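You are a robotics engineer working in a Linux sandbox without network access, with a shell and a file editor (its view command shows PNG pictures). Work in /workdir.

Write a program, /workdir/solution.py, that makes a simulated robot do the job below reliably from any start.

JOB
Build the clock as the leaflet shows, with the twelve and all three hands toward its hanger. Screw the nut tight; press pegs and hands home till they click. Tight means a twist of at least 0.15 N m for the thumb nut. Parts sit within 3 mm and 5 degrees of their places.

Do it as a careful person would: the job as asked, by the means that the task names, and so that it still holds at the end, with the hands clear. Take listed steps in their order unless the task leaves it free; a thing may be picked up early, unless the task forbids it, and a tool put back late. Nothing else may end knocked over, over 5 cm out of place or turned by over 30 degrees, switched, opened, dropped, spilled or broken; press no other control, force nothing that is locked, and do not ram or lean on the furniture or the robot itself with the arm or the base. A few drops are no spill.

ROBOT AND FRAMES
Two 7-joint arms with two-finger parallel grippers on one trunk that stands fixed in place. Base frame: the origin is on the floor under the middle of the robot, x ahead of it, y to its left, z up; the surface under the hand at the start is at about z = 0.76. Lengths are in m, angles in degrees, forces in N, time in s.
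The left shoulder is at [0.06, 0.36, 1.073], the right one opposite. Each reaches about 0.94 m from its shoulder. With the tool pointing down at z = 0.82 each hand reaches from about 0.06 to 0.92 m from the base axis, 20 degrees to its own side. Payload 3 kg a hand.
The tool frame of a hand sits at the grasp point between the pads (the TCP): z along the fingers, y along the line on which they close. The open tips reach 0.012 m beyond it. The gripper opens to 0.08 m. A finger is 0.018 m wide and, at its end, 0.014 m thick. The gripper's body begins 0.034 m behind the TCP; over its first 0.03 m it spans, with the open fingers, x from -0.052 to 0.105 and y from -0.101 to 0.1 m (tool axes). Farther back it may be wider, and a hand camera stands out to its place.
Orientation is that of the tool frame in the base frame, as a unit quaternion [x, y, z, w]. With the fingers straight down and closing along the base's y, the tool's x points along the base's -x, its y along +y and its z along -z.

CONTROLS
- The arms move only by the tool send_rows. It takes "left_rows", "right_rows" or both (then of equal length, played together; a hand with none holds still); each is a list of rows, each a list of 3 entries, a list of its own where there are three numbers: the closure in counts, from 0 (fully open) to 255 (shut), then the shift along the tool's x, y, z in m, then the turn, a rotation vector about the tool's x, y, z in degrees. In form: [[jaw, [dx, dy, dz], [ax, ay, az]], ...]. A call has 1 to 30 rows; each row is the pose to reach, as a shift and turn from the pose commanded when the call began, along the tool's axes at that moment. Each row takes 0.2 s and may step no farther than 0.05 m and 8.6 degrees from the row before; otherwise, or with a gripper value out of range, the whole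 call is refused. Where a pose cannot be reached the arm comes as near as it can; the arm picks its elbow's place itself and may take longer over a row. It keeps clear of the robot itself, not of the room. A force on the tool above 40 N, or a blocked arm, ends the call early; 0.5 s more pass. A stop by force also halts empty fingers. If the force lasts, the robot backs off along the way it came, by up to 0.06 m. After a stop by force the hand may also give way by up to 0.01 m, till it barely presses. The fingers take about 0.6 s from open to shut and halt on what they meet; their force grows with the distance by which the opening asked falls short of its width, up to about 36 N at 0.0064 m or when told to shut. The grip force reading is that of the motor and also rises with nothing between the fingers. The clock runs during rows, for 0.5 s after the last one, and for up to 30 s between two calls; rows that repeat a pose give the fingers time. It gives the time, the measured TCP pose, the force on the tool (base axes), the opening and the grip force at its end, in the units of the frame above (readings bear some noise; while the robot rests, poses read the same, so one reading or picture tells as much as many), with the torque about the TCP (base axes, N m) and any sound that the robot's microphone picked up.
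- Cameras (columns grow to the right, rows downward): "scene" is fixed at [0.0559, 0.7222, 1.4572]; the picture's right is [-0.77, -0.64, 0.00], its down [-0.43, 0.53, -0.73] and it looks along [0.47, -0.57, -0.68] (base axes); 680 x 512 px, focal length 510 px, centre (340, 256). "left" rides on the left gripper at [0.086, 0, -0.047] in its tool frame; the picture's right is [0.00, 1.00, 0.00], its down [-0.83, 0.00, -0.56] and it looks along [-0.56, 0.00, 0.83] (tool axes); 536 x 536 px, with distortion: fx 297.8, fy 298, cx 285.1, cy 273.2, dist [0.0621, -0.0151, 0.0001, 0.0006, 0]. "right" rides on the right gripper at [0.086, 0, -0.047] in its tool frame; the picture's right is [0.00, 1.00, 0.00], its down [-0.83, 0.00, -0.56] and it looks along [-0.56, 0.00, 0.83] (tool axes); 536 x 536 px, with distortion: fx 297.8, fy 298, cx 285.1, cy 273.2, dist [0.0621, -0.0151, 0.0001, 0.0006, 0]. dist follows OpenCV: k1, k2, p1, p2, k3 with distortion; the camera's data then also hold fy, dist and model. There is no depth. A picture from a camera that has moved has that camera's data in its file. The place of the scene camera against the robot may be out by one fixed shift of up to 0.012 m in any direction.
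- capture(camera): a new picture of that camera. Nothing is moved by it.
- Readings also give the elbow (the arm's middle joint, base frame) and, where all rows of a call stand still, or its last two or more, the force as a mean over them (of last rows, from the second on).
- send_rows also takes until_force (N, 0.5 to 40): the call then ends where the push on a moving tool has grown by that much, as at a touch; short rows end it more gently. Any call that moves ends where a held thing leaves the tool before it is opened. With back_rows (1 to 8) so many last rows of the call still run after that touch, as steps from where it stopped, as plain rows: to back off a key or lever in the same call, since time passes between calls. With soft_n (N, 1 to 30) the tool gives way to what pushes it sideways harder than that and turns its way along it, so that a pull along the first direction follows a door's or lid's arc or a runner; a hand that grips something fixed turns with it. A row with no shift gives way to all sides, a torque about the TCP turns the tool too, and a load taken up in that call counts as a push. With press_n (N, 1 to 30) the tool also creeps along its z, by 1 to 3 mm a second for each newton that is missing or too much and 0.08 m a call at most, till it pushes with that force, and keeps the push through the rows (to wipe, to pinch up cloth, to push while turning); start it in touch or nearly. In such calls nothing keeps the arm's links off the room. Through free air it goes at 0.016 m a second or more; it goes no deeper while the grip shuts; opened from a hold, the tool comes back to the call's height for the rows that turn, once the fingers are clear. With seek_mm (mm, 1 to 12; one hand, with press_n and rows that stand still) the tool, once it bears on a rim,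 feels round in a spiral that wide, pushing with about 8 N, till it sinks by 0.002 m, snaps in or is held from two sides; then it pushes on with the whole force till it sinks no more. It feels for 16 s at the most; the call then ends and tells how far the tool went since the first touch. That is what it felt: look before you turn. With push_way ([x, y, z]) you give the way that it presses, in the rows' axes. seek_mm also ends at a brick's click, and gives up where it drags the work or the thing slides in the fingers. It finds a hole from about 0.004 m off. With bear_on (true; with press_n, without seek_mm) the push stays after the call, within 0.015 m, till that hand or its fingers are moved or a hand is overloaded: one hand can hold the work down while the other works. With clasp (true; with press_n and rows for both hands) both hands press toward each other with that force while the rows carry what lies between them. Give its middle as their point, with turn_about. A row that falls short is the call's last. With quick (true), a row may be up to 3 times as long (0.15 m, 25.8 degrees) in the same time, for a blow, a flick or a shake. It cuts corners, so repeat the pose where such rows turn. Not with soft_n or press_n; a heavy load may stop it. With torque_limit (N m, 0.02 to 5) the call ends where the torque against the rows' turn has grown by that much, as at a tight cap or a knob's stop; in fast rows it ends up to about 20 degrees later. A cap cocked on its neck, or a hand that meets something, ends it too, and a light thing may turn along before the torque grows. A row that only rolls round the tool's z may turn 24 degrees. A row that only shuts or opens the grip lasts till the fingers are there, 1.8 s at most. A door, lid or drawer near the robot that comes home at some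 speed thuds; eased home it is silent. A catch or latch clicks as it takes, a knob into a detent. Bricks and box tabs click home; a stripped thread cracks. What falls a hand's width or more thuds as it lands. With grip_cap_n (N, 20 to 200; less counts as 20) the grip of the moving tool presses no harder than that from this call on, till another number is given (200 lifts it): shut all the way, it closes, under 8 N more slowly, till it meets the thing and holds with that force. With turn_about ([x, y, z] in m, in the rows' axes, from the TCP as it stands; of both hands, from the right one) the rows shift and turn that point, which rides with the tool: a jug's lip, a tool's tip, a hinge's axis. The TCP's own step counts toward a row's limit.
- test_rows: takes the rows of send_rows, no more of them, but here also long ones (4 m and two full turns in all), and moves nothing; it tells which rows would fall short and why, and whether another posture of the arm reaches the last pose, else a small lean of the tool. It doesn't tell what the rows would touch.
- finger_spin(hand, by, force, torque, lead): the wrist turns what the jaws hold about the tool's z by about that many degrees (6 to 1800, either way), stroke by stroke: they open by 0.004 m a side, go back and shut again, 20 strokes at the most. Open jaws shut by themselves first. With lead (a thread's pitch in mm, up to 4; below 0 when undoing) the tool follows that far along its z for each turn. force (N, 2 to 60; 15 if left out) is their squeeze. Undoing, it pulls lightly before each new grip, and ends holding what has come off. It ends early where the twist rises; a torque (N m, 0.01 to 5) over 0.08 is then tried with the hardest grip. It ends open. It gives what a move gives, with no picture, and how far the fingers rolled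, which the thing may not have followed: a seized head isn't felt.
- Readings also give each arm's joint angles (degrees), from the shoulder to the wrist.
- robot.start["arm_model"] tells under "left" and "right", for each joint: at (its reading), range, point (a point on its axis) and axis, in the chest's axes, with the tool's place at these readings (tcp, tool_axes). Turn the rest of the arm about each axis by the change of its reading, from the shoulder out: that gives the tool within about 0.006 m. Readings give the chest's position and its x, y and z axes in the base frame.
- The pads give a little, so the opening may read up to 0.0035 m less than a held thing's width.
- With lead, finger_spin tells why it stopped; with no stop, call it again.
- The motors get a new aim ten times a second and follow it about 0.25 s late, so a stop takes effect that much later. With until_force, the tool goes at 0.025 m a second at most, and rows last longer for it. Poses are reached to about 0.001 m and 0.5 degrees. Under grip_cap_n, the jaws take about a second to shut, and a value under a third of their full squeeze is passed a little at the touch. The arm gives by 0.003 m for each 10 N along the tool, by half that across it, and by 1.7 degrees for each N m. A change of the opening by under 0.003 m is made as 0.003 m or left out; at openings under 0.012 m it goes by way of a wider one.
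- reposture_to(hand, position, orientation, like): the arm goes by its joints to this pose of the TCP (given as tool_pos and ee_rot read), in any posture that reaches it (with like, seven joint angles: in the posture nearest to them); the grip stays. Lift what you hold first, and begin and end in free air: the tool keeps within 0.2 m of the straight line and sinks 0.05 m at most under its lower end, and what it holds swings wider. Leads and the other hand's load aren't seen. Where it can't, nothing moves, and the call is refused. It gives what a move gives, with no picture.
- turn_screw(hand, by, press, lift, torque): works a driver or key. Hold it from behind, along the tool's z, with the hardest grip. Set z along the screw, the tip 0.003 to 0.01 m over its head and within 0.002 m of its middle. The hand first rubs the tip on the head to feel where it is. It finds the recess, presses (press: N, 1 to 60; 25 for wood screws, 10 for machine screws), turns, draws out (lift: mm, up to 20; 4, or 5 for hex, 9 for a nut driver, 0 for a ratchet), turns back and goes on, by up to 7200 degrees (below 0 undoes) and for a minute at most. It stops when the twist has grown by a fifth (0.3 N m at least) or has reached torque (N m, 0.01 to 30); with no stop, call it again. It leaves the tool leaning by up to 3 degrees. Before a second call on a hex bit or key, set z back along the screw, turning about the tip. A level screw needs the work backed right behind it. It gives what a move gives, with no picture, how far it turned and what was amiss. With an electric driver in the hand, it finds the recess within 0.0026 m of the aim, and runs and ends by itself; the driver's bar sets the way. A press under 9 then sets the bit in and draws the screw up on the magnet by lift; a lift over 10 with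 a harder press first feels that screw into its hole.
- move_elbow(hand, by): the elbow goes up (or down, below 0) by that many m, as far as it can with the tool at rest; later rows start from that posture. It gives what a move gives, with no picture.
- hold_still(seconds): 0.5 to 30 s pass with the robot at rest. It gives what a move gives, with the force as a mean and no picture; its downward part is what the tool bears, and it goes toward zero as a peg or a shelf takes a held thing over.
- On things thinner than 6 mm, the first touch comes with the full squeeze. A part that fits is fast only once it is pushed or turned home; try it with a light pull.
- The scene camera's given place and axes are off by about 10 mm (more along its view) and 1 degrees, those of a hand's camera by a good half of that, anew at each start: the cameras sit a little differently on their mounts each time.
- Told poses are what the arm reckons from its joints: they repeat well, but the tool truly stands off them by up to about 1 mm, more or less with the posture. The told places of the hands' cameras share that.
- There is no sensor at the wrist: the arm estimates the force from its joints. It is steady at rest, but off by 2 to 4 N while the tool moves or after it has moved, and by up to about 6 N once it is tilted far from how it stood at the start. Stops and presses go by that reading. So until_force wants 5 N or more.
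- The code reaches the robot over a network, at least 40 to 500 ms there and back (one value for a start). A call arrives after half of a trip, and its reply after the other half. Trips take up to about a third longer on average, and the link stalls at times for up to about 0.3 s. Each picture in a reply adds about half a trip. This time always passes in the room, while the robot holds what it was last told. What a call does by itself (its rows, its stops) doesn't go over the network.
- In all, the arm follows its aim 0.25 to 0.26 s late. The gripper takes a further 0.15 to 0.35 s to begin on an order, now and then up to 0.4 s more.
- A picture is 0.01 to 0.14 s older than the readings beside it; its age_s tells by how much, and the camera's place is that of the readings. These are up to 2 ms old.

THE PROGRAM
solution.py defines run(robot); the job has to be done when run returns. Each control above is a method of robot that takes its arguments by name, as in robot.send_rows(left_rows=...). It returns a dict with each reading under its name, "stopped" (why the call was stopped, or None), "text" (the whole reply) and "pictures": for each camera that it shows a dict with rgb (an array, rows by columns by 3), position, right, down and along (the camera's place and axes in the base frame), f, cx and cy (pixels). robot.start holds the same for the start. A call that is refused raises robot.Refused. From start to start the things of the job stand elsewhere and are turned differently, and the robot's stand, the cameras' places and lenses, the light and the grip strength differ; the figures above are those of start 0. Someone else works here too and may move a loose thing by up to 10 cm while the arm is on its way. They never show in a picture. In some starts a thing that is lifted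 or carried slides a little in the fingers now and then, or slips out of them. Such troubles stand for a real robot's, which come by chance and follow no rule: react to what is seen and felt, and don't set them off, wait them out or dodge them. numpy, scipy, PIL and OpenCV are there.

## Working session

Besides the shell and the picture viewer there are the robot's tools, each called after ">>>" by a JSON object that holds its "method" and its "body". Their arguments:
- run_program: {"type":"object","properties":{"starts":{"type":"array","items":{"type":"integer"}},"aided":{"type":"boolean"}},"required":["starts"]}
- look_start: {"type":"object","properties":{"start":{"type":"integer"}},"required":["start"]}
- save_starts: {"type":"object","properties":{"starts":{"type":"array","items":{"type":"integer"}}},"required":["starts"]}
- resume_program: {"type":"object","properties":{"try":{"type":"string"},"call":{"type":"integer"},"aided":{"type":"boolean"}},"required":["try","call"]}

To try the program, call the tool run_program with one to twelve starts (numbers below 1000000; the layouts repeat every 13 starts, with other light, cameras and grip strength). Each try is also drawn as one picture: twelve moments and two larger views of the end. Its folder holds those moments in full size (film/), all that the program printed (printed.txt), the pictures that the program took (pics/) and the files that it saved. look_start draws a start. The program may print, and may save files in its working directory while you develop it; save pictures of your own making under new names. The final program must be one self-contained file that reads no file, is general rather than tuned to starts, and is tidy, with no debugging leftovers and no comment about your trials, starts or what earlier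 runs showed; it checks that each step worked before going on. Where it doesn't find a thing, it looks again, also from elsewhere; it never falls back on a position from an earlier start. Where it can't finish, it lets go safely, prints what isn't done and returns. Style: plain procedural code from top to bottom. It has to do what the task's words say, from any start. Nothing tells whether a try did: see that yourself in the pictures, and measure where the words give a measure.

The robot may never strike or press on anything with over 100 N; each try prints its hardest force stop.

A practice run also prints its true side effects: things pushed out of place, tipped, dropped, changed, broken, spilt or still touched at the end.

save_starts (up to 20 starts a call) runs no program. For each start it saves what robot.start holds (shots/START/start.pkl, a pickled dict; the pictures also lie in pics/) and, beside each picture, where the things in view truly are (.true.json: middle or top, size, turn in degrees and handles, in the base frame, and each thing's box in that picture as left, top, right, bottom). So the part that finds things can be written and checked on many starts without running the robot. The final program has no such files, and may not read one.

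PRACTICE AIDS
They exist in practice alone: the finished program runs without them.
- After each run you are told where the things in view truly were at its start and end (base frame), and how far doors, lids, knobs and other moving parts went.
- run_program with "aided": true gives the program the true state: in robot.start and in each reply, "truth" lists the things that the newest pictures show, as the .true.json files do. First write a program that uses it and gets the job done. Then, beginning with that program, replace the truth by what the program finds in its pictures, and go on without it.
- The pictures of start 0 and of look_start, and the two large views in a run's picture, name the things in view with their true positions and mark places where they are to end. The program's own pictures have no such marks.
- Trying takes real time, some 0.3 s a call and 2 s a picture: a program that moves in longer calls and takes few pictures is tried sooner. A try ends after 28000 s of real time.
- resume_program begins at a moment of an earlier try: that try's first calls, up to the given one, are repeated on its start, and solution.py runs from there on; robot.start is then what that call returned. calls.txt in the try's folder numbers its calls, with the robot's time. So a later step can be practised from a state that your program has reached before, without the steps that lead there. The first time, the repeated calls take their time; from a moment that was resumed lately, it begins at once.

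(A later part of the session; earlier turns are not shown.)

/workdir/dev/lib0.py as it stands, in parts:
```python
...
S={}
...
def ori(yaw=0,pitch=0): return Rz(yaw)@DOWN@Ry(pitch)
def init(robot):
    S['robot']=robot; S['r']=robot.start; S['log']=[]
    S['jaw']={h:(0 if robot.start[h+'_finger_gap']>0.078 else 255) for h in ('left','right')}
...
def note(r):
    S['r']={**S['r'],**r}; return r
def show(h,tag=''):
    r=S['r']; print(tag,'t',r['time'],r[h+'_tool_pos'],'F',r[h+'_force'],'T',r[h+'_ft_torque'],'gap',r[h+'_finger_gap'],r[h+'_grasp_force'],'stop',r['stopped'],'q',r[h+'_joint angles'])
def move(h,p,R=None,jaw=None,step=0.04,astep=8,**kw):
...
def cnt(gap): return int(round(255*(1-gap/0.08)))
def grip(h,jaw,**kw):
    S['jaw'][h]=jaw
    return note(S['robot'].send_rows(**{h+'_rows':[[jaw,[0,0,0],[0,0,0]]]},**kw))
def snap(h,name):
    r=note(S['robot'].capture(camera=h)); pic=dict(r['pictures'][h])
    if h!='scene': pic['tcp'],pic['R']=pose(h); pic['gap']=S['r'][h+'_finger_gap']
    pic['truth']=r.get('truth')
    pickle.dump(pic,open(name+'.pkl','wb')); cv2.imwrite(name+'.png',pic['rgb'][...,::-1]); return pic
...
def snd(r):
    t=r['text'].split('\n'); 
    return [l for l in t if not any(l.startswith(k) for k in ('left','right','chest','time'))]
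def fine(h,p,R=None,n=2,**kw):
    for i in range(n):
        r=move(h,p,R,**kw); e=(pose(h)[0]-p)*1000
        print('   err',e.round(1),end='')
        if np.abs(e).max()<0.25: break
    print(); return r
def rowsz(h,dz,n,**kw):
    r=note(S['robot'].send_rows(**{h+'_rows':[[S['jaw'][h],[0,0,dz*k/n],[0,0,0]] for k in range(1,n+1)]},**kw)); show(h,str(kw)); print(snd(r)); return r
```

>>> {"method": "run_program", "body": {"starts": [0,5,3], "aided": true}}

```text
start 0: the program ran to its end; ended at 73 s after 39 calls; force stops 0; side effects: clock peg11 on the floor; picture: runs/008_start0/film.png
truly, at the start (base frame, m): rubber washer middle [0.495, -0.27, 0.779], turned -90.0 degrees; clock dial middle [0.474, 0.387, 0.778], turned 38.0 degrees; brass washer middle [0.435, -0.27, 0.779], turned -90.0 degrees; thumb nut middle [0.525, -0.315, 0.773], turned -42.0 degrees; gold hour peg middle [0.273, 0.043, 0.776], turned 66.0 degrees; gold hour peg middle [0.64, -0.036, 0.767], turned 102.0 degrees; red hour peg middle [0.48, -0.103, 0.781], turned -90.0 degrees; gold hour peg middle [0.436, -0.147, 0.781], turned -90.0 degrees; gold hour peg middle [0.482, -0.363, 0.767], turned 45.0 degrees; red hour peg middle [0.414, -0.352, 0.767], turned 88.0 degrees; gold hour peg middle [0.48, -0.147, 0.781], turned -90.0 degrees; gold hour peg middle [0.436, -0.103, 0.781], turned -90.0 degrees; red hour peg middle [0.654, -0.159, 0.767], turned 81.0 degrees; gold hour peg middle [0.39, -0.228, 0.776], turned 107.0 degrees; gold hour peg middle [0.272, -0.12, 0.776], turned 137.0 degrees; red hour peg middle [0.551, -0.053, 0.776], turned -2.0 degrees
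truly, at the end (base frame, m): clock dial middle [0.474, 0.387, 0.778], turned 38.0 degrees; gold hour peg middle [0.274, 0.047, 0.776], turned 67.0 degrees; gold hour peg middle [0.64, -0.036, 0.767], turned 102.0 degrees; red hour peg middle [0.48, -0.103, 0.781], turned -90.0 degrees; gold hour peg middle [0.436, -0.147, 0.781], turned -90.0 degrees; red hour peg middle [0.414, -0.352, 0.767], turned 88.0 degrees; gold hour peg middle [0.436, -0.103, 0.781], turned -90.0 degrees; red hour peg middle [0.654, -0.159, 0.767], turned 81.0 degrees; gold hour peg middle [0.388, -0.224, 0.776], turned 111.0 degrees; red hour peg middle [0.555, -0.052, 0.776], turned 10.0 degrees; hour hand middle [0.272, -0.047, 0.773], turned -173.0 degrees; minute hand middle [0.347, -0.141, 0.773], turned -99.0 degrees; second hand middle [0.29, 0.454, 0.774], turned -17.0 degrees; clock case middle [0.438, 0.1, 0.81], turned -90.0 degrees; clock work board middle [0.435, 0.1, 0.777], turned -90.0 degrees; clock leaflet middle [0.733, 0.219, 0.893], turned -92.0 degrees
start 0.0  12
touch5 17.7 [0.273 0.043]>[1 4 0]+1 [ 0.39  -0.228]>[-2  4  0]+4 [ 0.272 -0.12 ]>[ 116 -104    0]-26 [ 0.551 -0.053]>[4 1 0]+12 11
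touch5 28.0  11
touch5 38.5  11
touch5 49.2 [ 0.48  -0.147]>[-44   0   0]+0 10
touch25 61.1  10
touch25 72.6  10

start 5: the program ran to its end; ended at 72 s after 39 calls; force stops 0; side effects: none; picture: runs/008_start5/film.png
truly, at the start (base frame, m): rubber washer middle [0.645, -0.27, 0.779], turned -90.0 degrees; clock dial middle [0.625, 0.335, 0.778], turned 50.0 degrees; brass washer middle [0.585, -0.27, 0.779], turned -90.0 degrees; thumb nut middle [0.588, -0.415, 0.764], turned -21.0 degrees; gold hour peg middle [0.411, 0.114, 0.767], turned 128.0 degrees; gold hour peg middle [0.759, -0.171, 0.767], turned -8.0 degrees; red hour peg middle [0.534, -0.158, 0.776], turned -2.0 degrees; gold hour peg middle [0.431, -0.19, 0.776], turned 14.0 degrees; gold hour peg middle [0.537, -0.267, 0.776], turned -110.0 degrees; red hour peg middle [0.722, -0.269, 0.776], turned 7.0 degrees; gold hour peg middle [0.538, -0.129, 0.776], turned 58.0 degrees; gold hour peg middle [0.586, -0.103, 0.781], turned -90.0 degrees; red hour peg middle [0.728, 0.062, 0.776], turned 55.0 degrees; gold hour peg middle [0.61, -0.229, 0.776], turned 17.0 degrees; gold hour peg middle [0.425, -0.075, 0.776], turned -42.0 degrees; red hour peg middle [0.795, -0.303, 0.767], turned -58.0 degrees
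truly, at the end (base frame, m): rubber washer middle [0.645, -0.27, 0.779], turned -90.0 degrees; clock dial middle [0.625, 0.335, 0.778], turned 50.0 degrees; brass washer middle [0.585, -0.27, 0.779], turned -90.0 degrees; thumb nut middle [0.588, -0.415, 0.764], turned -21.0 degrees; gold hour peg middle [0.411, 0.114, 0.767], turned 128.0 degrees; gold hour peg middle [0.759, -0.171, 0.767], turned -8.0 degrees; red hour peg middle [0.533, -0.161, 0.776], turned -102.0 degrees; gold hour peg middle [0.431, -0.186, 0.776], turned 95.0 degrees; gold hour peg middle [0.533, -0.266, 0.776], turned 163.0 degrees; red hour peg middle [0.722, -0.273, 0.776], turned -94.0 degrees; gold hour peg middle [0.535, -0.126, 0.776], turned 143.0 degrees; gold hour peg middle [0.586, -0.103, 0.781], turned -90.0 degrees; red hour peg middle [0.725, 0.065, 0.776], turned 138.0 degrees; gold hour peg middle [0.61, -0.233, 0.776], turned -83.0 degrees; gold hour peg middle [0.422, -0.078, 0.776], turned -139.0 degrees; hour hand middle [0.505, -0.061, 0.773], turned 180.0 degrees
start 0.0  12
touch5 16.4 [ 0.534 -0.158]>[-1 -3  0]-100 [ 0.431 -0.19 ]>[0 4 0]+81 [ 0.537 -0.267]>[-4  1  0]+273 [ 0.722 -0.269]>[ 0 -4  0]-101 [ 0.538 -0.129]>[-3  2  0]+85 [0.728 0.062]>[-3  3  0]+83 [ 0.61  -0.229]>[ 0 -4  0]-100 [ 0.425 -0.075]>[-3 -3  0]-97 12
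touch5 27.1 [ 0.535 -0.127]>[0 1 0]+0 12
touch5 37.4  12
touch5 48.4  12
touch25 59.9  12
touch25 71.5  12

start 3: the program ran to its end; ended at 78 s after 39 calls; force stops 0; side effects: clock peg1 on the floor; picture: runs/008_start3/film.png
truly, at the start (base frame, m): rubber washer middle [0.645, -0.27, 0.779], turned -90.0 degrees; clock dial middle [0.639, 0.42, 0.778], turned -19.0 degrees; brass washer middle [0.585, -0.27, 0.779], turned -90.0 degrees; thumb nut middle [0.738, -0.249, 0.773], turned -29.0 degrees; gold hour peg middle [0.422, 0.019, 0.776], turned 92.0 degrees; gold hour peg middle [0.741, 0.112, 0.776], turned -58.0 degrees; red hour peg middle [0.46, -0.144, 0.776], turned 141.0 degrees; gold hour peg middle [0.548, -0.141, 0.776], turned -28.0 degrees; gold hour peg middle [0.537, -0.316, 0.776], turned 116.0 degrees; red hour peg middle [0.623, -0.226, 0.776], turned 158.0 degrees; gold hour peg middle [0.63, -0.147, 0.781], turned -90.0 degrees; gold hour peg middle [0.586, -0.103, 0.781], turned -90.0 degrees; red hour peg middle [0.713, -0.02, 0.776], turned -69.0 degrees; gold hour peg middle [0.484, -0.277, 0.776], turned 95.0 degrees; gold hour peg middle [0.427, -0.174, 0.776], turned -105.0 degrees; red hour peg middle [0.716, -0.155, 0.776], turned -3.0 degrees
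truly, at the end (base frame, m): rubber washer middle [0.645, -0.27, 0.779], turned -90.0 degrees; clock dial middle [0.639, 0.42, 0.778], turned -19.0 degrees; brass washer middle [0.585, -0.27, 0.779], turned -90.0 degrees; thumb nut middle [0.738, -0.249, 0.773], turned -29.0 degrees; gold hour peg middle [0.738, 0.111, 0.776], turned -163.0 degrees; red hour peg middle [0.459, -0.147, 0.776], turned -104.0 degrees; gold hour peg middle [0.546, -0.144, 0.776], turned -129.0 degrees; gold hour peg middle [0.534, -0.318, 0.776], turned -146.0 degrees; red hour peg middle [0.623, -0.23, 0.776], turned -98.0 degrees; gold hour peg middle [0.63, -0.147, 0.781], turned -90.0 degrees; gold hour peg middle [0.586, -0.103, 0.781], turned -90.0 degrees; red hour peg middle [0.71, -0.021, 0.776], turned -164.0 degrees; gold hour peg middle [0.48, -0.278, 0.776], turned -172.0 degrees; gold hour peg middle [0.424, -0.173, 0.776], turned 167.0 degrees; red hour peg middle [0.715, -0.158, 0.776], turned -105.0 degrees; hour hand middle [0.418, 0.114, 0.773], turned 170.0 degrees
start 0.0  12
touch5 18.1 [0.422 0.019]>[  37 -166    0]-196 [0.741 0.112]>[-4 -1  0]-105 [ 0.46  -0.144]>[-1 -3  0]-245 [ 0.548 -0.141]>[-2 -3  0]-101 [ 0.537 -0.316]>[-3 -2  0]-262 [ 0.623 -0.226]>[ 0 -4  0]-256 [ 0.713 -0.02 ]>[-3 -1  0]-95 [ 0.484 -0.277]>[-4 -1  0]-267 [ 0.427 -0.174]>[-3  1  0]+272 [ 0.716 -0.155]>[-1 -3  0]-102 12
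touch5 29.0  12
touch5 40.1  12
touch5 51.7  12
touch25 64.5 [0.737 0.111]>[1 0 0]+0 12
touch25 77.5  12
```

```bash
cd /workdir/dev && cat > e7.py <<'E'
def tr(*names):
    r=note(S['robot'].capture(camera='right')); print([(t['name'],t['centre'],t['yaw'],t['tilt']) for t in r['truth'] if any(n in t['name'] for n in names)])
def run(robot):
    init(robot); S['jaw']={'left':cnt(.06),'right':cnt(.04)}
    SH=np.array([0.420,0.100,0])
    move('left',[0.45,0.42,1.0],ori(0,0))
    h='right'
    B=np.array([0.435,-0.27,0])
    move(h,B+[0,0,0.86],ori(0,0),jaw=cnt(0.04)); move(h,B+[0,0,0.81],ori(0,0))
    fine(h,B+[0,0,0.788],ori(0,0))
    grip(h,255,grip_cap_n=200); show(h,'grip')
    move(h,B+[0,0,0.88]); show(h); snap(h,'w2')
    move(h,SH+[0,0,0.88],ori(0,0)); show(h); fine(h,SH+[0,0,0.868],ori(0,0)); snap(h,'w3')
    rowsz(h,0.038,10,until_force=6); snap(h,'w4')
    grip(h,cnt(0.04)); move(h,SH+[0,0,0.89]); tr('brass')
    N=np.array([0.525,-0.315,0])
    move(h,N+[0,0,0.88],ori(0,0)); move(h,N+[0,0,0.81],ori(0,0)); fine(h,N+[0,0,0.7835],ori(0,0)); snap(h,'n0')
    grip(h,255); show(h,'grip')
    move(h,N+[0,0,0.88]); show(h); snap(h,'n1')
    move(h,SH+[0,0,0.88],ori(0,0)); show(h); fine(h,SH+[0,0,0.870],ori(0,0)); snap(h,'n2')
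    rowsz(h,0.036,10,until_force=6); tr('nut'); snap(h,'n3')
    for i in range(2):
        r=note(robot.finger_spin(hand=h,by=360,lead=1.0,torque=0.2)); show(h,'spin'); print(snd(r)); tr('nut','dial')
    snap(h,'n4')
E
cat lib0.py e7.py > ../solution.py
```

```text
(no output)
```

>>> {"method": "resume_program", "body": {"try": "005_start0", "call": 38, "aided": true}}

```text
start 0: the program ran to its end; ended at 97 s after 37 calls; force stops 0; side effects: clock peg11 on the floor; clock case is still touched; picture: runs/009_start0/film.png
truly, at the start (base frame, m): rubber washer middle [0.495, -0.27, 0.779], turned -90.0 degrees; clock dial middle [0.474, 0.387, 0.778], turned 38.0 degrees; brass washer middle [0.435, -0.27, 0.779], turned -90.0 degrees; thumb nut middle [0.525, -0.315, 0.773], turned -42.0 degrees; gold hour peg middle [0.273, 0.043, 0.776], turned 66.0 degrees; gold hour peg middle [0.64, -0.036, 0.767], turned 102.0 degrees; red hour peg middle [0.48, -0.103, 0.781], turned -90.0 degrees; gold hour peg middle [0.436, -0.147, 0.781], turned -90.0 degrees; gold hour peg middle [0.482, -0.363, 0.767], turned 45.0 degrees; red hour peg middle [0.414, -0.352, 0.767], turned 88.0 degrees; gold hour peg middle [0.48, -0.147, 0.781], turned -90.0 degrees; gold hour peg middle [0.436, -0.103, 0.781], turned -90.0 degrees; red hour peg middle [0.654, -0.159, 0.767], turned 81.0 degrees; gold hour peg middle [0.39, -0.228, 0.776], turned 107.0 degrees; gold hour peg middle [0.272, -0.12, 0.776], turned 137.0 degrees; red hour peg middle [0.551, -0.053, 0.776], turned -2.0 degrees
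truly, at the end (base frame, m): clock dial middle [0.42, 0.1, 0.807], turned -90.0 degrees; brass washer middle [0.42, 0.1, 0.817], turned -90.0 degrees; thumb nut middle [0.488, -0.169, 0.782], turned -44.0 degrees; gold hour peg middle [0.274, 0.046, 0.776], turned 67.0 degrees; gold hour peg middle [0.64, -0.036, 0.767], turned 102.0 degrees; gold hour peg middle [0.436, -0.147, 0.781], turned -90.0 degrees; red hour peg middle [0.654, -0.159, 0.767], turned 81.0 degrees; gold hour peg middle [0.388, -0.224, 0.776], turned 111.0 degrees; red hour peg middle [0.555, -0.052, 0.776], turned 10.0 degrees; hour hand middle [0.272, -0.047, 0.773], turned -173.0 degrees; minute hand middle [0.347, -0.141, 0.773], turned -99.0 degrees; second hand middle [0.29, 0.454, 0.774], turned -17.0 degrees; clock case middle [0.439, 0.1, 0.81], turned -90.0 degrees; clock work board middle [0.435, 0.1, 0.777], turned -90.0 degrees; clock leaflet middle [0.733, 0.219, 0.893], turned -92.0 degrees; paint cup middle [0.72, 0.5, 0.79], turned -90.0 degrees
 None q [10.2, 13.7, 2.3, 157.1, -5.1, 9.3, 17.6]
 t 61.8 [0.4342, -0.2698, 0.88] F [-0.2, -0.5, -0.7] T [-0.02, -0.14, -0.19] gap 0.0227 36.5 stop None q [8.7, -5.3, 5.1, 159.0, 0.4, 26.3, 13.5]
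 t 65.1 [0.4213, 0.0996, 0.8817] F [-0.3, -2.3, -0.6] T [0.2, -0.15, -0.15] gap 0.0227 36.3 stop None q [33.1, 22.7, 19.0, 119.7, -11.5, 39.2, 59.9]
   err [-0.1 -0.2  0.3]   err [-0.2 -0.2 -0.9]
{'until_force': 6} t 70.3 [0.4197, 0.1002, 0.8292] F [-0.6, -1.1, 1.1] T [-0.01, -0.17, -0.1] gap 0.0227 36.0 stop None q [34.9, 28.8, 16.7, 119.5, -14.5, 33.5, 62.0]
[]
[('brass washer', [0.42, 0.1, 0.817], -90.0, 0)]
   err [ 0.   0.1 -0.9]   err [0.1 0.1 0.1]
grip t 81.4 [0.5251, -0.3149, 0.7835] F [-0.2, -1.4, -0.1] T [0.21, -0.24, -0.22] gap 0.0254 36.1 stop None q [2.6, 21.7, 2.4, 142.2, -3.6, 16.1, 8.0]
 t 82.7 [0.5253, -0.3153, 0.8797] F [0.3, 0.0, -0.5] T [-0.01, -0.01, -0.22] gap 0.0254 36.3 stop None q [1.5, 6.2, 3.9, 143.9, -1.1, 30.0, 6.1]
 t 85.1 [0.4746, -0.1131, 0.8804] F [0.1, -1.6, -0.2] T [0.08, -0.04, -0.16] gap 0.0 28.2 stop stopped in row 6 (right hand): the held thing left the tool; the commanded pose is now the measured one q [16.4, 8.5, 13.9, 140.7, -3.9, 31.4, 33.5]
   err [-0.2 -0.5 -0.4]   err [ 0.1 -0.4 -0.5]
{'until_force': 6} t 90.0 [0.4206, 0.1004, 0.8644] F [0.3, -0.6, 0.5] T [0.0, -0.13, -0.01] gap 0.0 28.3 stop stopped in row 4 (right hand): the force on the tool changed by as much as was asked; the commanded pose now lies on the row's line, as far along as the tool got q [34.6, 24.5, 17.4, 119.7, -11.8, 37.2, 60.0]
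["stopped in row 4 (right hand): the force on the tool changed by as much as was asked; the commanded pose now lies on the row's line, as far along as the tool got"]
[('thumb nut', [0.488, -0.169, 0.782], -44.0, 0)]
spin t 93.1 [0.4206, 0.1004, 0.8644] F [0.3, -0.7, 0.6] T [0.02, -0.13, -0.01] gap 0.0 28.3 stop the jaws are shut, and hold nothing q [34.6, 24.5, 17.4, 119.7, -11.8, 37.2, 60.0]
['fingers rolled: 0.0', 'strokes: 0', 'stopped: the jaws are shut, and hold nothing']
[('clock dial', [0.42, 0.1, 0.807], -90.0, 0), ('thumb nut', [0.488, -0.169, 0.782], -44.0, 0)]
spin t 95.8 [0.4206, 0.1004, 0.8644] F [0.2, -0.6, 0.6] T [0.0, -0.14, -0.01] gap 0.0 28.1 stop the jaws are shut, and hold nothing q [34.6, 24.5, 17.4, 119.7, -11.8, 37.2, 60.0]
['fingers rolled: 0.0', 'strokes: 0', 'stopped: the jaws are shut, and hold nothing']
[('clock dial', [0.42, 0.1, 0.807], -90.0, 0), ('thumb nut', [0.488, -0.169, 0.782], -44.0, 0)]
```

```bash
cd /workdir/dev && tail -22 ../runs/009_start0/calls.txt | tr '\n' ';'; cat > e8.py <<'E'
def tr(*names):
    r=note(S['robot'].capture(camera='right')); o=[(t['name'],t['centre'],t['yaw'],t['tilt']) for t in r['truth'] if any(n in t['name'] for n in names)]; print(o); return o
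def run(robot):
    init(robot); S['jaw']={'left':cnt(.06),'right':cnt(.04)}
    SH=np.array([0.420,0.100,0])
    h='right'
    N=np.array([0.488,-0.169,0])
    move(h,N+[0,0,0.88],ori(70,0),jaw=cnt(.036)); move(h,N+[0,0,0.82],ori(70,0)); snap(h,'n');fine(h,N+[0,0,0.7935],ori(70,0)); snap(h,'n0')
    grip(h,255); show(h,'grip')
    move(h,N+[0,0,0.88]); show(h); snap(h,'n1')
    move(h,SH+[0,0,0.88],ori(70,0)); show(h); fine(h,SH+[0,0,0.870],ori(70,0)); snap(h,'n2')
    rowsz(h,0.036,10,until_force=6); tr('nut'); snap(h,'n3')
    for i in range(3):
        r=note(robot.finger_spin(hand=h,by=360,lead=1.0,torque=0.2)); show(h,'spin'); print(snd(r)); tr('nut','dial')
    snap(h,'n4')
E
cat lib0.py e8.py > ../solution.py
```

```text
54 73.1 s send_rows;55 73.4 s capture;56 76.4 s send_rows;57 77.6 s send_rows;58 78.7 s send_rows;59 79.6 s send_rows;60 79.9 s capture;61 81.4 s send_rows;62 82.7 s send_rows;63 83.0 s capture;64 85.1 s send_rows;65 87.1 s send_rows;66 88.0 s send_rows;67 88.3 s capture;68 90.0 s send_rows;69 90.2 s capture;70 90.6 s capture;71 93.1 s finger_spin;72 93.4 s capture;73 95.8 s finger_spin;74 96.1 s capture;75 96.5 s capture;
```

>>> {"method": "resume_program", "body": {"try": "009_start0", "call": 64, "aided": true}}

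```text
start 0: the program ran to its end; ended at 110 s after 23 calls; force stops 1, the hardest at 40 N; side effects: clock peg11 on the floor; clock case is still touched; picture: runs/010_start0/film.png
truly, at the start (base frame, m): rubber washer middle [0.495, -0.27, 0.779], turned -90.0 degrees; clock dial middle [0.474, 0.387, 0.778], turned 38.0 degrees; brass washer middle [0.435, -0.27, 0.779], turned -90.0 degrees; thumb nut middle [0.525, -0.315, 0.773], turned -42.0 degrees; gold hour peg middle [0.273, 0.043, 0.776], turned 66.0 degrees; gold hour peg middle [0.64, -0.036, 0.767], turned 102.0 degrees; red hour peg middle [0.48, -0.103, 0.781], turned -90.0 degrees; gold hour peg middle [0.436, -0.147, 0.781], turned -90.0 degrees; gold hour peg middle [0.482, -0.363, 0.767], turned 45.0 degrees; red hour peg middle [0.414, -0.352, 0.767], turned 88.0 degrees; gold hour peg middle [0.48, -0.147, 0.781], turned -90.0 degrees; gold hour peg middle [0.436, -0.103, 0.781], turned -90.0 degrees; red hour peg middle [0.654, -0.159, 0.767], turned 81.0 degrees; gold hour peg middle [0.39, -0.228, 0.776], turned 107.0 degrees; gold hour peg middle [0.272, -0.12, 0.776], turned 137.0 degrees; red hour peg middle [0.551, -0.053, 0.776], turned -2.0 degrees
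truly, at the end (base frame, m): clock dial middle [0.42, 0.1, 0.807], turned -90.0 degrees; brass washer middle [0.42, 0.1, 0.817], turned -90.0 degrees; gold hour peg middle [0.274, 0.046, 0.776], turned 67.0 degrees; gold hour peg middle [0.64, -0.036, 0.767], turned 102.0 degrees; red hour peg middle [0.48, -0.103, 0.781], turned -90.0 degrees; gold hour peg middle [0.436, -0.147, 0.781], turned -90.0 degrees; gold hour peg middle [0.48, -0.147, 0.781], turned -90.0 degrees; gold hour peg middle [0.436, -0.103, 0.781], turned -90.0 degrees; red hour peg middle [0.654, -0.159, 0.767], turned 81.0 degrees; gold hour peg middle [0.388, -0.224, 0.776], turned 111.0 degrees; red hour peg middle [0.555, -0.052, 0.776], turned 10.0 degrees; hour hand middle [0.272, -0.047, 0.773], turned -173.0 degrees; minute hand middle [0.347, -0.141, 0.773], turned -99.0 degrees; second hand middle [0.29, 0.454, 0.774], turned -17.0 degrees; clock case middle [0.439, 0.1, 0.81], turned -90.0 degrees; clock work board middle [0.435, 0.1, 0.777], turned -90.0 degrees
truly, parts that move: drying box door turns from 0 (shut) to 110 (open) degrees: 0 at the start, 0 to 0 on the way, 0 at the end
   err [ 0.1 -0.4  5.9]   err [ 0.6 -0.5  5.6]
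grip t 93.0 [0.4898, -0.1679, 0.7994] F [0.0, 0.3, 13.8] T [0.04, -0.08, -0.19] gap 0.0 24.2 stop None q [9.5, 19.9, 12.4, 142.1, -13.5, 18.5, -36.0]
 t 94.3 [0.4872, -0.1703, 0.8739] F [0.6, -0.1, -1.3] T [-0.04, -0.02, -0.14] gap 0.0 25.1 stop None q [5.3, 7.4, 18.0, 144.0, -4.5, 28.8, -42.7]
 t 97.1 [0.4193, 0.1003, 0.8795] F [-0.2, 0.5, 0.6] T [-0.01, -0.16, -0.08] gap 0.0 24.4 stop None q [28.8, 23.5, 23.6, 119.6, -14.9, 39.8, -7.8]
   err [-0.7  0.1  0.1]   err [ 1.  -0.1  0.6]
{'until_force': 6} t 100.9 [0.4209, 0.1001, 0.8644] F [-0.5, 0.4, 1.0] T [-0.14, -0.14, -0.05] gap 0.0 24.0 stop stopped in row 4 (right hand): the force on the tool changed by as much as was asked; the commanded pose now lies on the row's line, as far along as the tool got q [28.9, 25.5, 23.1, 119.5, -15.4, 37.9, -7.8]
['stops so far: 1, the hardest at 40 N', "stopped in row 4 (right hand): the force on the tool changed by as much as was asked; the commanded pose now lies on the row's line, as far along as the tool got"]
[('minute hand', [0.347, -0.141, 0.773], -99.0, 0)]
spin t 104.0 [0.421, 0.1, 0.8644] F [-0.3, 0.2, 1.1] T [-0.13, -0.12, -0.04] gap 0.0 25.0 stop the jaws are shut, and hold nothing q [28.9, 25.5, 23.1, 119.5, -15.4, 37.9, -7.8]
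['stops so far: 1, the hardest at 40 N', 'fingers rolled: 0.0', 'strokes: 0', 'stopped: the jaws are shut, and hold nothing']
[('clock dial', [0.42, 0.1, 0.807], -90.0, 0), ('minute hand', [0.347, -0.141, 0.773], -99.0, 0)]
spin t 106.7 [0.421, 0.1, 0.8644] F [-0.3, 0.4, 1.0] T [-0.15, -0.12, -0.05] gap 0.0 24.8 stop the jaws are shut, and hold nothing q [28.9, 25.5, 23.1, 119.5, -15.4, 37.9, -7.8]
['stops so far: 1, the hardest at 40 N', 'fingers rolled: 0.0', 'strokes: 0', 'stopped: the jaws are shut, and hold nothing']
[('clock dial', [0.42, 0.1, 0.807], -90.0, 0), ('minute hand', [0.347, -0.141, 0.773], -99.0, 0)]
spin t 109.4 [0.421, 0.1, 0.8644] F [-0.5, 0.4, 1.0] T [-0.14, -0.15, -0.05] gap 0.0 24.6 stop the jaws are shut, and hold nothing q [28.9, 25.5, 23.1, 119.5, -15.4, 37.9, -7.8]
['stops so far: 1, the hardest at 40 N', 'fingers rolled: 0.0', 'strokes: 0', 'stopped: the jaws are shut, and hold nothing']
[('clock dial', [0.42, 0.1, 0.807], -90.0, 0), ('minute hand', [0.347, -0.141, 0.773], -99.0, 0)]
```

```bash
cd /workdir; ls; ls dev runs; cat dev/lib0.py; cat dev/geo.py; cat dev/mont.py
```

```text
dev
pics
runs
shots
solution.py
start0
dev:
cal1.py
cal2.py
e1.py
e2.py
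e3.py
e4.py
e5.py
e6.py
e7.py
e8.py
geo.py
lib0.py
mont.py

runs:
002_start0
003_start0
004_start1
004_start10
004_start11
004_start12
004_start2
004_start3
004_start4
004_start5
004_start6
004_start7
004_start8
004_start9
005_start0
006_start0
007_start0
008_start0
008_start3
008_start5
009_start0
010_start0
import numpy as np, cv2, pickle, time
from scipy.spatial.transform import Rotation as Rot
DOWN=np.diag([-1.,1.,-1.])
S={}
def Rz(a): return Rot.from_euler('z',a,degrees=True).as_matrix()
def Ry(a): return Rot.from_euler('y',a,degrees=True).as_matrix()
def Rx(a): return Rot.from_euler('x',a,degrees=True).as_matrix()
def ori(yaw=0,pitch=0): return Rz(yaw)@DOWN@Ry(pitch)
def init(robot):
    S['robot']=robot; S['r']=robot.start; S['log']=[]
    S['jaw']={h:(0 if robot.start[h+'_finger_gap']>0.078 else 255) for h in ('left','right')}
def pose(h):
    r=S['r']; return np.array(r[h+'_tool_pos']),Rot.from_quat(r[h+'_ee_rot']).as_matrix()
def note(r):
    S['r']={**S['r'],**r}; return r
def show(h,tag=''):
    r=S['r']; print(tag,'t',r['time'],r[h+'_tool_pos'],'F',r[h+'_force'],'T',r[h+'_ft_torque'],'gap',r[h+'_finger_gap'],r[h+'_grasp_force'],'stop',r['stopped'],'q',r[h+'_joint angles'])
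def move(h,p,R=None,jaw=None,step=0.04,astep=8,**kw):
    if jaw is not None: S['jaw'][h]=jaw
    while True:
        p0,R0=pose(h); R1=R0 if R is None else R
        d=R0.T@(np.array(p)-p0); w=Rot.from_matrix(R0.T@R1).as_rotvec(degrees=True)
        n=int(max(1,np.ceil(np.linalg.norm(d)/step),np.ceil(np.linalg.norm(w)/astep)))
        rows=[[S['jaw'][h],(d*k/n).tolist(),(w*k/n).tolist()] for k in range(1,min(n,30)+1)]
        r=note(S['robot'].send_rows(**{h+'_rows':rows},**kw))
        if n<=30 or r['stopped']: return r
def cnt(gap): return int(round(255*(1-gap/0.08)))
def grip(h,jaw,**kw):
    S['jaw'][h]=jaw
    return note(S['robot'].send_rows(**{h+'_rows':[[jaw,[0,0,0],[0,0,0]]]},**kw))
def snap(h,name):
    r=note(S['robot'].capture(camera=h)); pic=dict(r['pictures'][h])
    if h!='scene': pic['tcp'],pic['R']=pose(h); pic['gap']=S['r'][h+'_finger_gap']
    pic['truth']=r.get('truth')
    pickle.dump(pic,open(name+'.pkl','wb')); cv2.imwrite(name+'.png',pic['rgb'][...,::-1]); return pic
def look_at(h,target,dist,yaw,pitch,**kw):
    R=ori(yaw,pitch); along=R@np.array([-0.562,0,0.827]); cam=np.array(target)-along*dist
    return move(h,cam-R@np.array([0.086,0,-0.047]),R,**kw)
def snd(r):
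    t=r['text'].split('\n'); 
    return [l for l in t if not any(l.startswith(k) for k in ('left','right','chest','time'))]
def fine(h,p,R=None,n=2,**kw):
    for i in range(n):
        r=move(h,p,R,**kw); e=(pose(h)[0]-p)*1000
        print('   err',e.round(1),end='')
        if np.abs(e).max()<0.25: break
    print(); return r
def rowsz(h,dz,n,**kw):
    r=note(S['robot'].send_rows(**{h+'_rows':[[S['jaw'][h],[0,0,dz*k/n],[0,0,0]] for k in range(1,n+1)]},**kw)); show(h,str(kw)); print(snd(r)); return r
import numpy as np,cv2,pickle
from scipy.spatial.transform import Rotation as Rot
from scipy.optimize import least_squares
def load(f): return pickle.load(open(f,'rb'))
def campose(pic,c=None):
    R=np.array([pic['right'],pic['down'],pic['along']]).T
    u,_,v=np.linalg.svd(R); R=u@v; p=np.array(pic['position'])
    if c is not None: p=p+R@c[:3]; R=R@Rot.from_rotvec(c[3:6]).as_matrix()
    return p,R
def K(pic): return np.array([[pic['f'],0,pic['cx']],[0,pic.get('fy',pic['f']),pic['cy']],[0,0,1]])
def proj(pic,X,c=None):
    p,R=campose(pic,c); Y=(np.asarray(X,float).reshape(-1,3)-p)@R
    x=Y[:,0]/Y[:,2];y=Y[:,1]/Y[:,2];k1,k2,p1,p2,k3=pic.get('dist',np.zeros(5));r=x*x+y*y
    d=1+k1*r+k2*r*r+k3*r**3
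    return np.c_[pic['f']*(x*d+2*p1*x*y+p2*(r+2*x*x))+pic['cx'],pic.get('fy',pic['f'])*(y*d+p1*(r+2*y*y)+2*p2*x*y)+pic['cy']]
def rays(pic,uv,c=None):
    p,R=campose(pic,c); n=cv2.undistortPoints(np.asarray(uv,float).reshape(-1,1,2),K(pic),np.array(pic.get('dist',np.zeros(5)))).reshape(-1,2)
    return p,np.c_[n,np.ones(len(n))]@R.T
def onz(pic,uv,z,c=None):
    p,d=rays(pic,uv,c); return p+d*((z-p[2])/d[:,2])[:,None]
def ortho(pic,cx,cy,z,half,res,c=None):
    n=int(2*half/res); g=(np.arange(n)-(n-1)/2)*res
    X,Y=np.meshgrid(cx+g,cy+g,indexing='ij')
    uv=proj(pic,np.c_[X.ravel(),Y.ravel(),np.full(n*n,z)],c).reshape(n,n,2).astype(np.float32)
    return cv2.remap(pic['rgb'],uv[...,0],uv[...,1],cv2.INTER_CUBIC),g
def plane(pic,O,U,V,w,h,res,c=None):
    a=(np.arange(int(w/res))-int(w/res)/2+.5)*res; b=(np.arange(int(h/res))-int(h/res)/2+.5)*res
    A,B=np.meshgrid(a,b); X=np.array(O)+A[...,None]*np.array(U)+B[...,None]*np.array(V)
    uv=proj(pic,X.reshape(-1,3),c).reshape(*A.shape,2).astype(np.float32)
    return cv2.remap(pic['rgb'],uv[...,0],uv[...,1],cv2.INTER_CUBIC)[...,::-1].copy()
def ruler(im,res,u0=0,v0=0,step=5,sv=1):
    h,w=im.shape[:2]
    for k in range(-400,2000):
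        v=int(round(h/2-.5+sv*(k-v0)*.001/res))
        if 0<=v<h:
            cv2.line(im,(0,v),(14 if k%step==0 else 6,v),(255,0,255),1)
            if k%step==0: cv2.putText(im,str(k),(16,v+4),0,.4,(255,0,255),1)
        u=int(round(w/2-.5+(k-u0)*.001/res))
        if 0<=u<w:
            cv2.line(im,(u,0),(u,14 if k%step==0 else 6),(255,0,255),1)
            if k%step==0: cv2.putText(im,str(k),(u-8,26),0,.35,(255,0,255),1)
    return im
def tri(obs,c):
    A=np.zeros((3,3));b=np.zeros(3)
    for pic,uv in obs:
        p,d=rays(pic,[uv],c);d=d[0]/np.linalg.norm(d[0]);M=np.eye(3)-np.outer(d,d);A+=M;b+=M@p
    return np.linalg.solve(A,b)
import sys,cv2,numpy as np
def mont(ims,nc,out,sc=1):
    ims=[cv2.resize(i,None,fx=sc,fy=sc,interpolation=cv2.INTER_AREA if sc<1 else cv2.INTER_CUBIC) for i in ims]
    H=max(i.shape[0] for i in ims);W=max(i.shape[1] for i in ims)
    ims=[np.pad(i,((0,H-i.shape[0]),(0,W-i.shape[1]),(0,0))) for i in ims]
    while len(ims)%nc: ims.append(ims[0]*0)
    cv2.imwrite(out,np.vstack([np.hstack(ims[i:i+nc]) for i in range(0,len(ims),nc)]))
if __name__=='__main__':
    ims=[]
    for f in sys.argv[4:]:
        im=cv2.imread(f); cv2.putText(im,f.split('/')[-1][:-4],(5,20),0,0.7,(255,0,255),2); ims.append(im)
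    mont(ims,int(sys.argv[2]),sys.argv[1],float(sys.argv[3]))
```

```bash
cd /workdir; cat dev/e6.py; echo ------; cat dev/e7.py; echo -----; cat dev/e8.py; cat runs/009_start0/calls.txt | tail -30
```

```text
def pegs(tag):
    r=note(S['robot'].capture(camera='scene'))
    cur=[(t['name'][:4],np.array(t['centre']),t['yaw']) for t in r['truth'] if 'peg' in t['name']]
    out=[]
    for n,c,y in S.get('prev',cur):
        m=min(cur,key=lambda k:np.linalg.norm(k[1]-c))
        if np.abs(m[1]-c).max()>0 or m[2]!=y: out.append(f'{c[:2]}>{((m[1]-c)*1000).round().astype(int)}{m[2]-y:+.0f}')
    print(tag,S['r']['time'],' '.join(out),len(cur)); S['prev']=cur
def run(robot):
    init(robot)
    W=np.array([t['centre'] for t in robot.start['truth'] if t['name']=='rubber washer'][0])
    C=W+[-0.075,0.37,0]; C[2]=0
    pegs('start')
    move('left',[0.5,0.45,1.1],ori(0,0))
    h='right'
    T=C+[0.082,-0.225,0]
    move(h,T+[0,0,0.9],ori(0,0),jaw=255)
    for i,(P,z,f) in enumerate([(T,0.779,5),(T,0.779,5),(T,0.779,5),(C+[0,-0.085,0],0.798,5),(C+[0,-0.085,0],0.798,25),(C+[0,-0.085,0],0.798,25)]):
        move(h,P+[0,0,0.9],ori(90,0));move(h,P+[0,0,z+0.016],ori(90,0))
        note(robot.send_rows(right_rows=[[255,[0,0,0.001*k],[0,0,0]] for k in range(1,16)],until_force=f))
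        move(h,P+[0,0,0.9]); note(robot.hold_still(seconds=3)); pegs(f'touch{f}')
------
def tr(*names):
    r=note(S['robot'].capture(camera='right')); print([(t['name'],t['centre'],t['yaw'],t['tilt']) for t in r['truth'] if any(n in t['name'] for n in names)])
def run(robot):
    init(robot); S['jaw']={'left':cnt(.06),'right':cnt(.04)}
    SH=np.array([0.420,0.100,0])
    move('left',[0.45,0.42,1.0],ori(0,0))
    h='right'
    B=np.array([0.435,-0.27,0])
    move(h,B+[0,0,0.86],ori(0,0),jaw=cnt(0.04)); move(h,B+[0,0,0.81],ori(0,0))
    fine(h,B+[0,0,0.788],ori(0,0))
    grip(h,255,grip_cap_n=200); show(h,'grip')
    move(h,B+[0,0,0.88]); show(h); snap(h,'w2')
    move(h,SH+[0,0,0.88],ori(0,0)); show(h); fine(h,SH+[0,0,0.868],ori(0,0)); snap(h,'w3')
    rowsz(h,0.038,10,until_force=6); snap(h,'w4')
    grip(h,cnt(0.04)); move(h,SH+[0,0,0.89]); tr('brass')
    N=np.array([0.525,-0.315,0])
    move(h,N+[0,0,0.88],ori(0,0)); move(h,N+[0,0,0.81],ori(0,0)); fine(h,N+[0,0,0.7835],ori(0,0)); snap(h,'n0')
    grip(h,255); show(h,'grip')
    move(h,N+[0,0,0.88]); show(h); snap(h,'n1')
    move(h,SH+[0,0,0.88],ori(0,0)); show(h); fine(h,SH+[0,0,0.870],ori(0,0)); snap(h,'n2')
    rowsz(h,0.036,10,until_force=6); tr('nut'); snap(h,'n3')
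    for i in range(2):
        r=note(robot.finger_spin(hand=h,by=360,lead=1.0,torque=0.2)); show(h,'spin'); print(snd(r)); tr('nut','dial')
    snap(h,'n4')
-----
def tr(*names):
    r=note(S['robot'].capture(camera='right')); o=[(t['name'],t['centre'],t['yaw'],t['tilt']) for t in r['truth'] if any(n in t['name'] for n in names)]; print(o); return o
def run(robot):
    init(robot); S['jaw']={'left':cnt(.06),'right':cnt(.04)}
    SH=np.array([0.420,0.100,0])
    h='right'
    N=np.array([0.488,-0.169,0])
    move(h,N+[0,0,0.88],ori(70,0),jaw=cnt(.036)); move(h,N+[0,0,0.82],ori(70,0)); snap(h,'n');fine(h,N+[0,0,0.7935],ori(70,0)); snap(h,'n0')
    grip(h,255); show(h,'grip')
    move(h,N+[0,0,0.88]); show(h); snap(h,'n1')
    move(h,SH+[0,0,0.88],ori(70,0)); show(h); fine(h,SH+[0,0,0.870],ori(70,0)); snap(h,'n2')
    rowsz(h,0.036,10,until_force=6); tr('nut'); snap(h,'n3')
    for i in range(3):
        r=note(robot.finger_spin(hand=h,by=360,lead=1.0,torque=0.2)); show(h,'spin'); print(snd(r)); tr('nut','dial')
    snap(h,'n4')
46 62.1 s capture
47 65.1 s send_rows
48 66.1 s send_rows
49 67.1 s send_rows
50 67.4 s capture
51 70.3 s send_rows
52 70.6 s capture
53 71.9 s send_rows
54 73.1 s send_rows
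55 73.4 s capture
56 76.4 s send_rows
57 77.6 s send_rows
58 78.7 s send_rows
59 79.6 s send_rows
60 79.9 s capture
61 81.4 s send_rows
62 82.7 s send_rows
63 83.0 s capture
64 85.1 s send_rows
65 87.1 s send_rows
66 88.0 s send_rows
67 88.3 s capture
68 90.0 s send_rows
69 90.2 s capture
70 90.6 s capture
71 93.1 s finger_spin
72 93.4 s capture
73 95.8 s finger_spin
74 96.1 s capture
75 96.5 s capture
```

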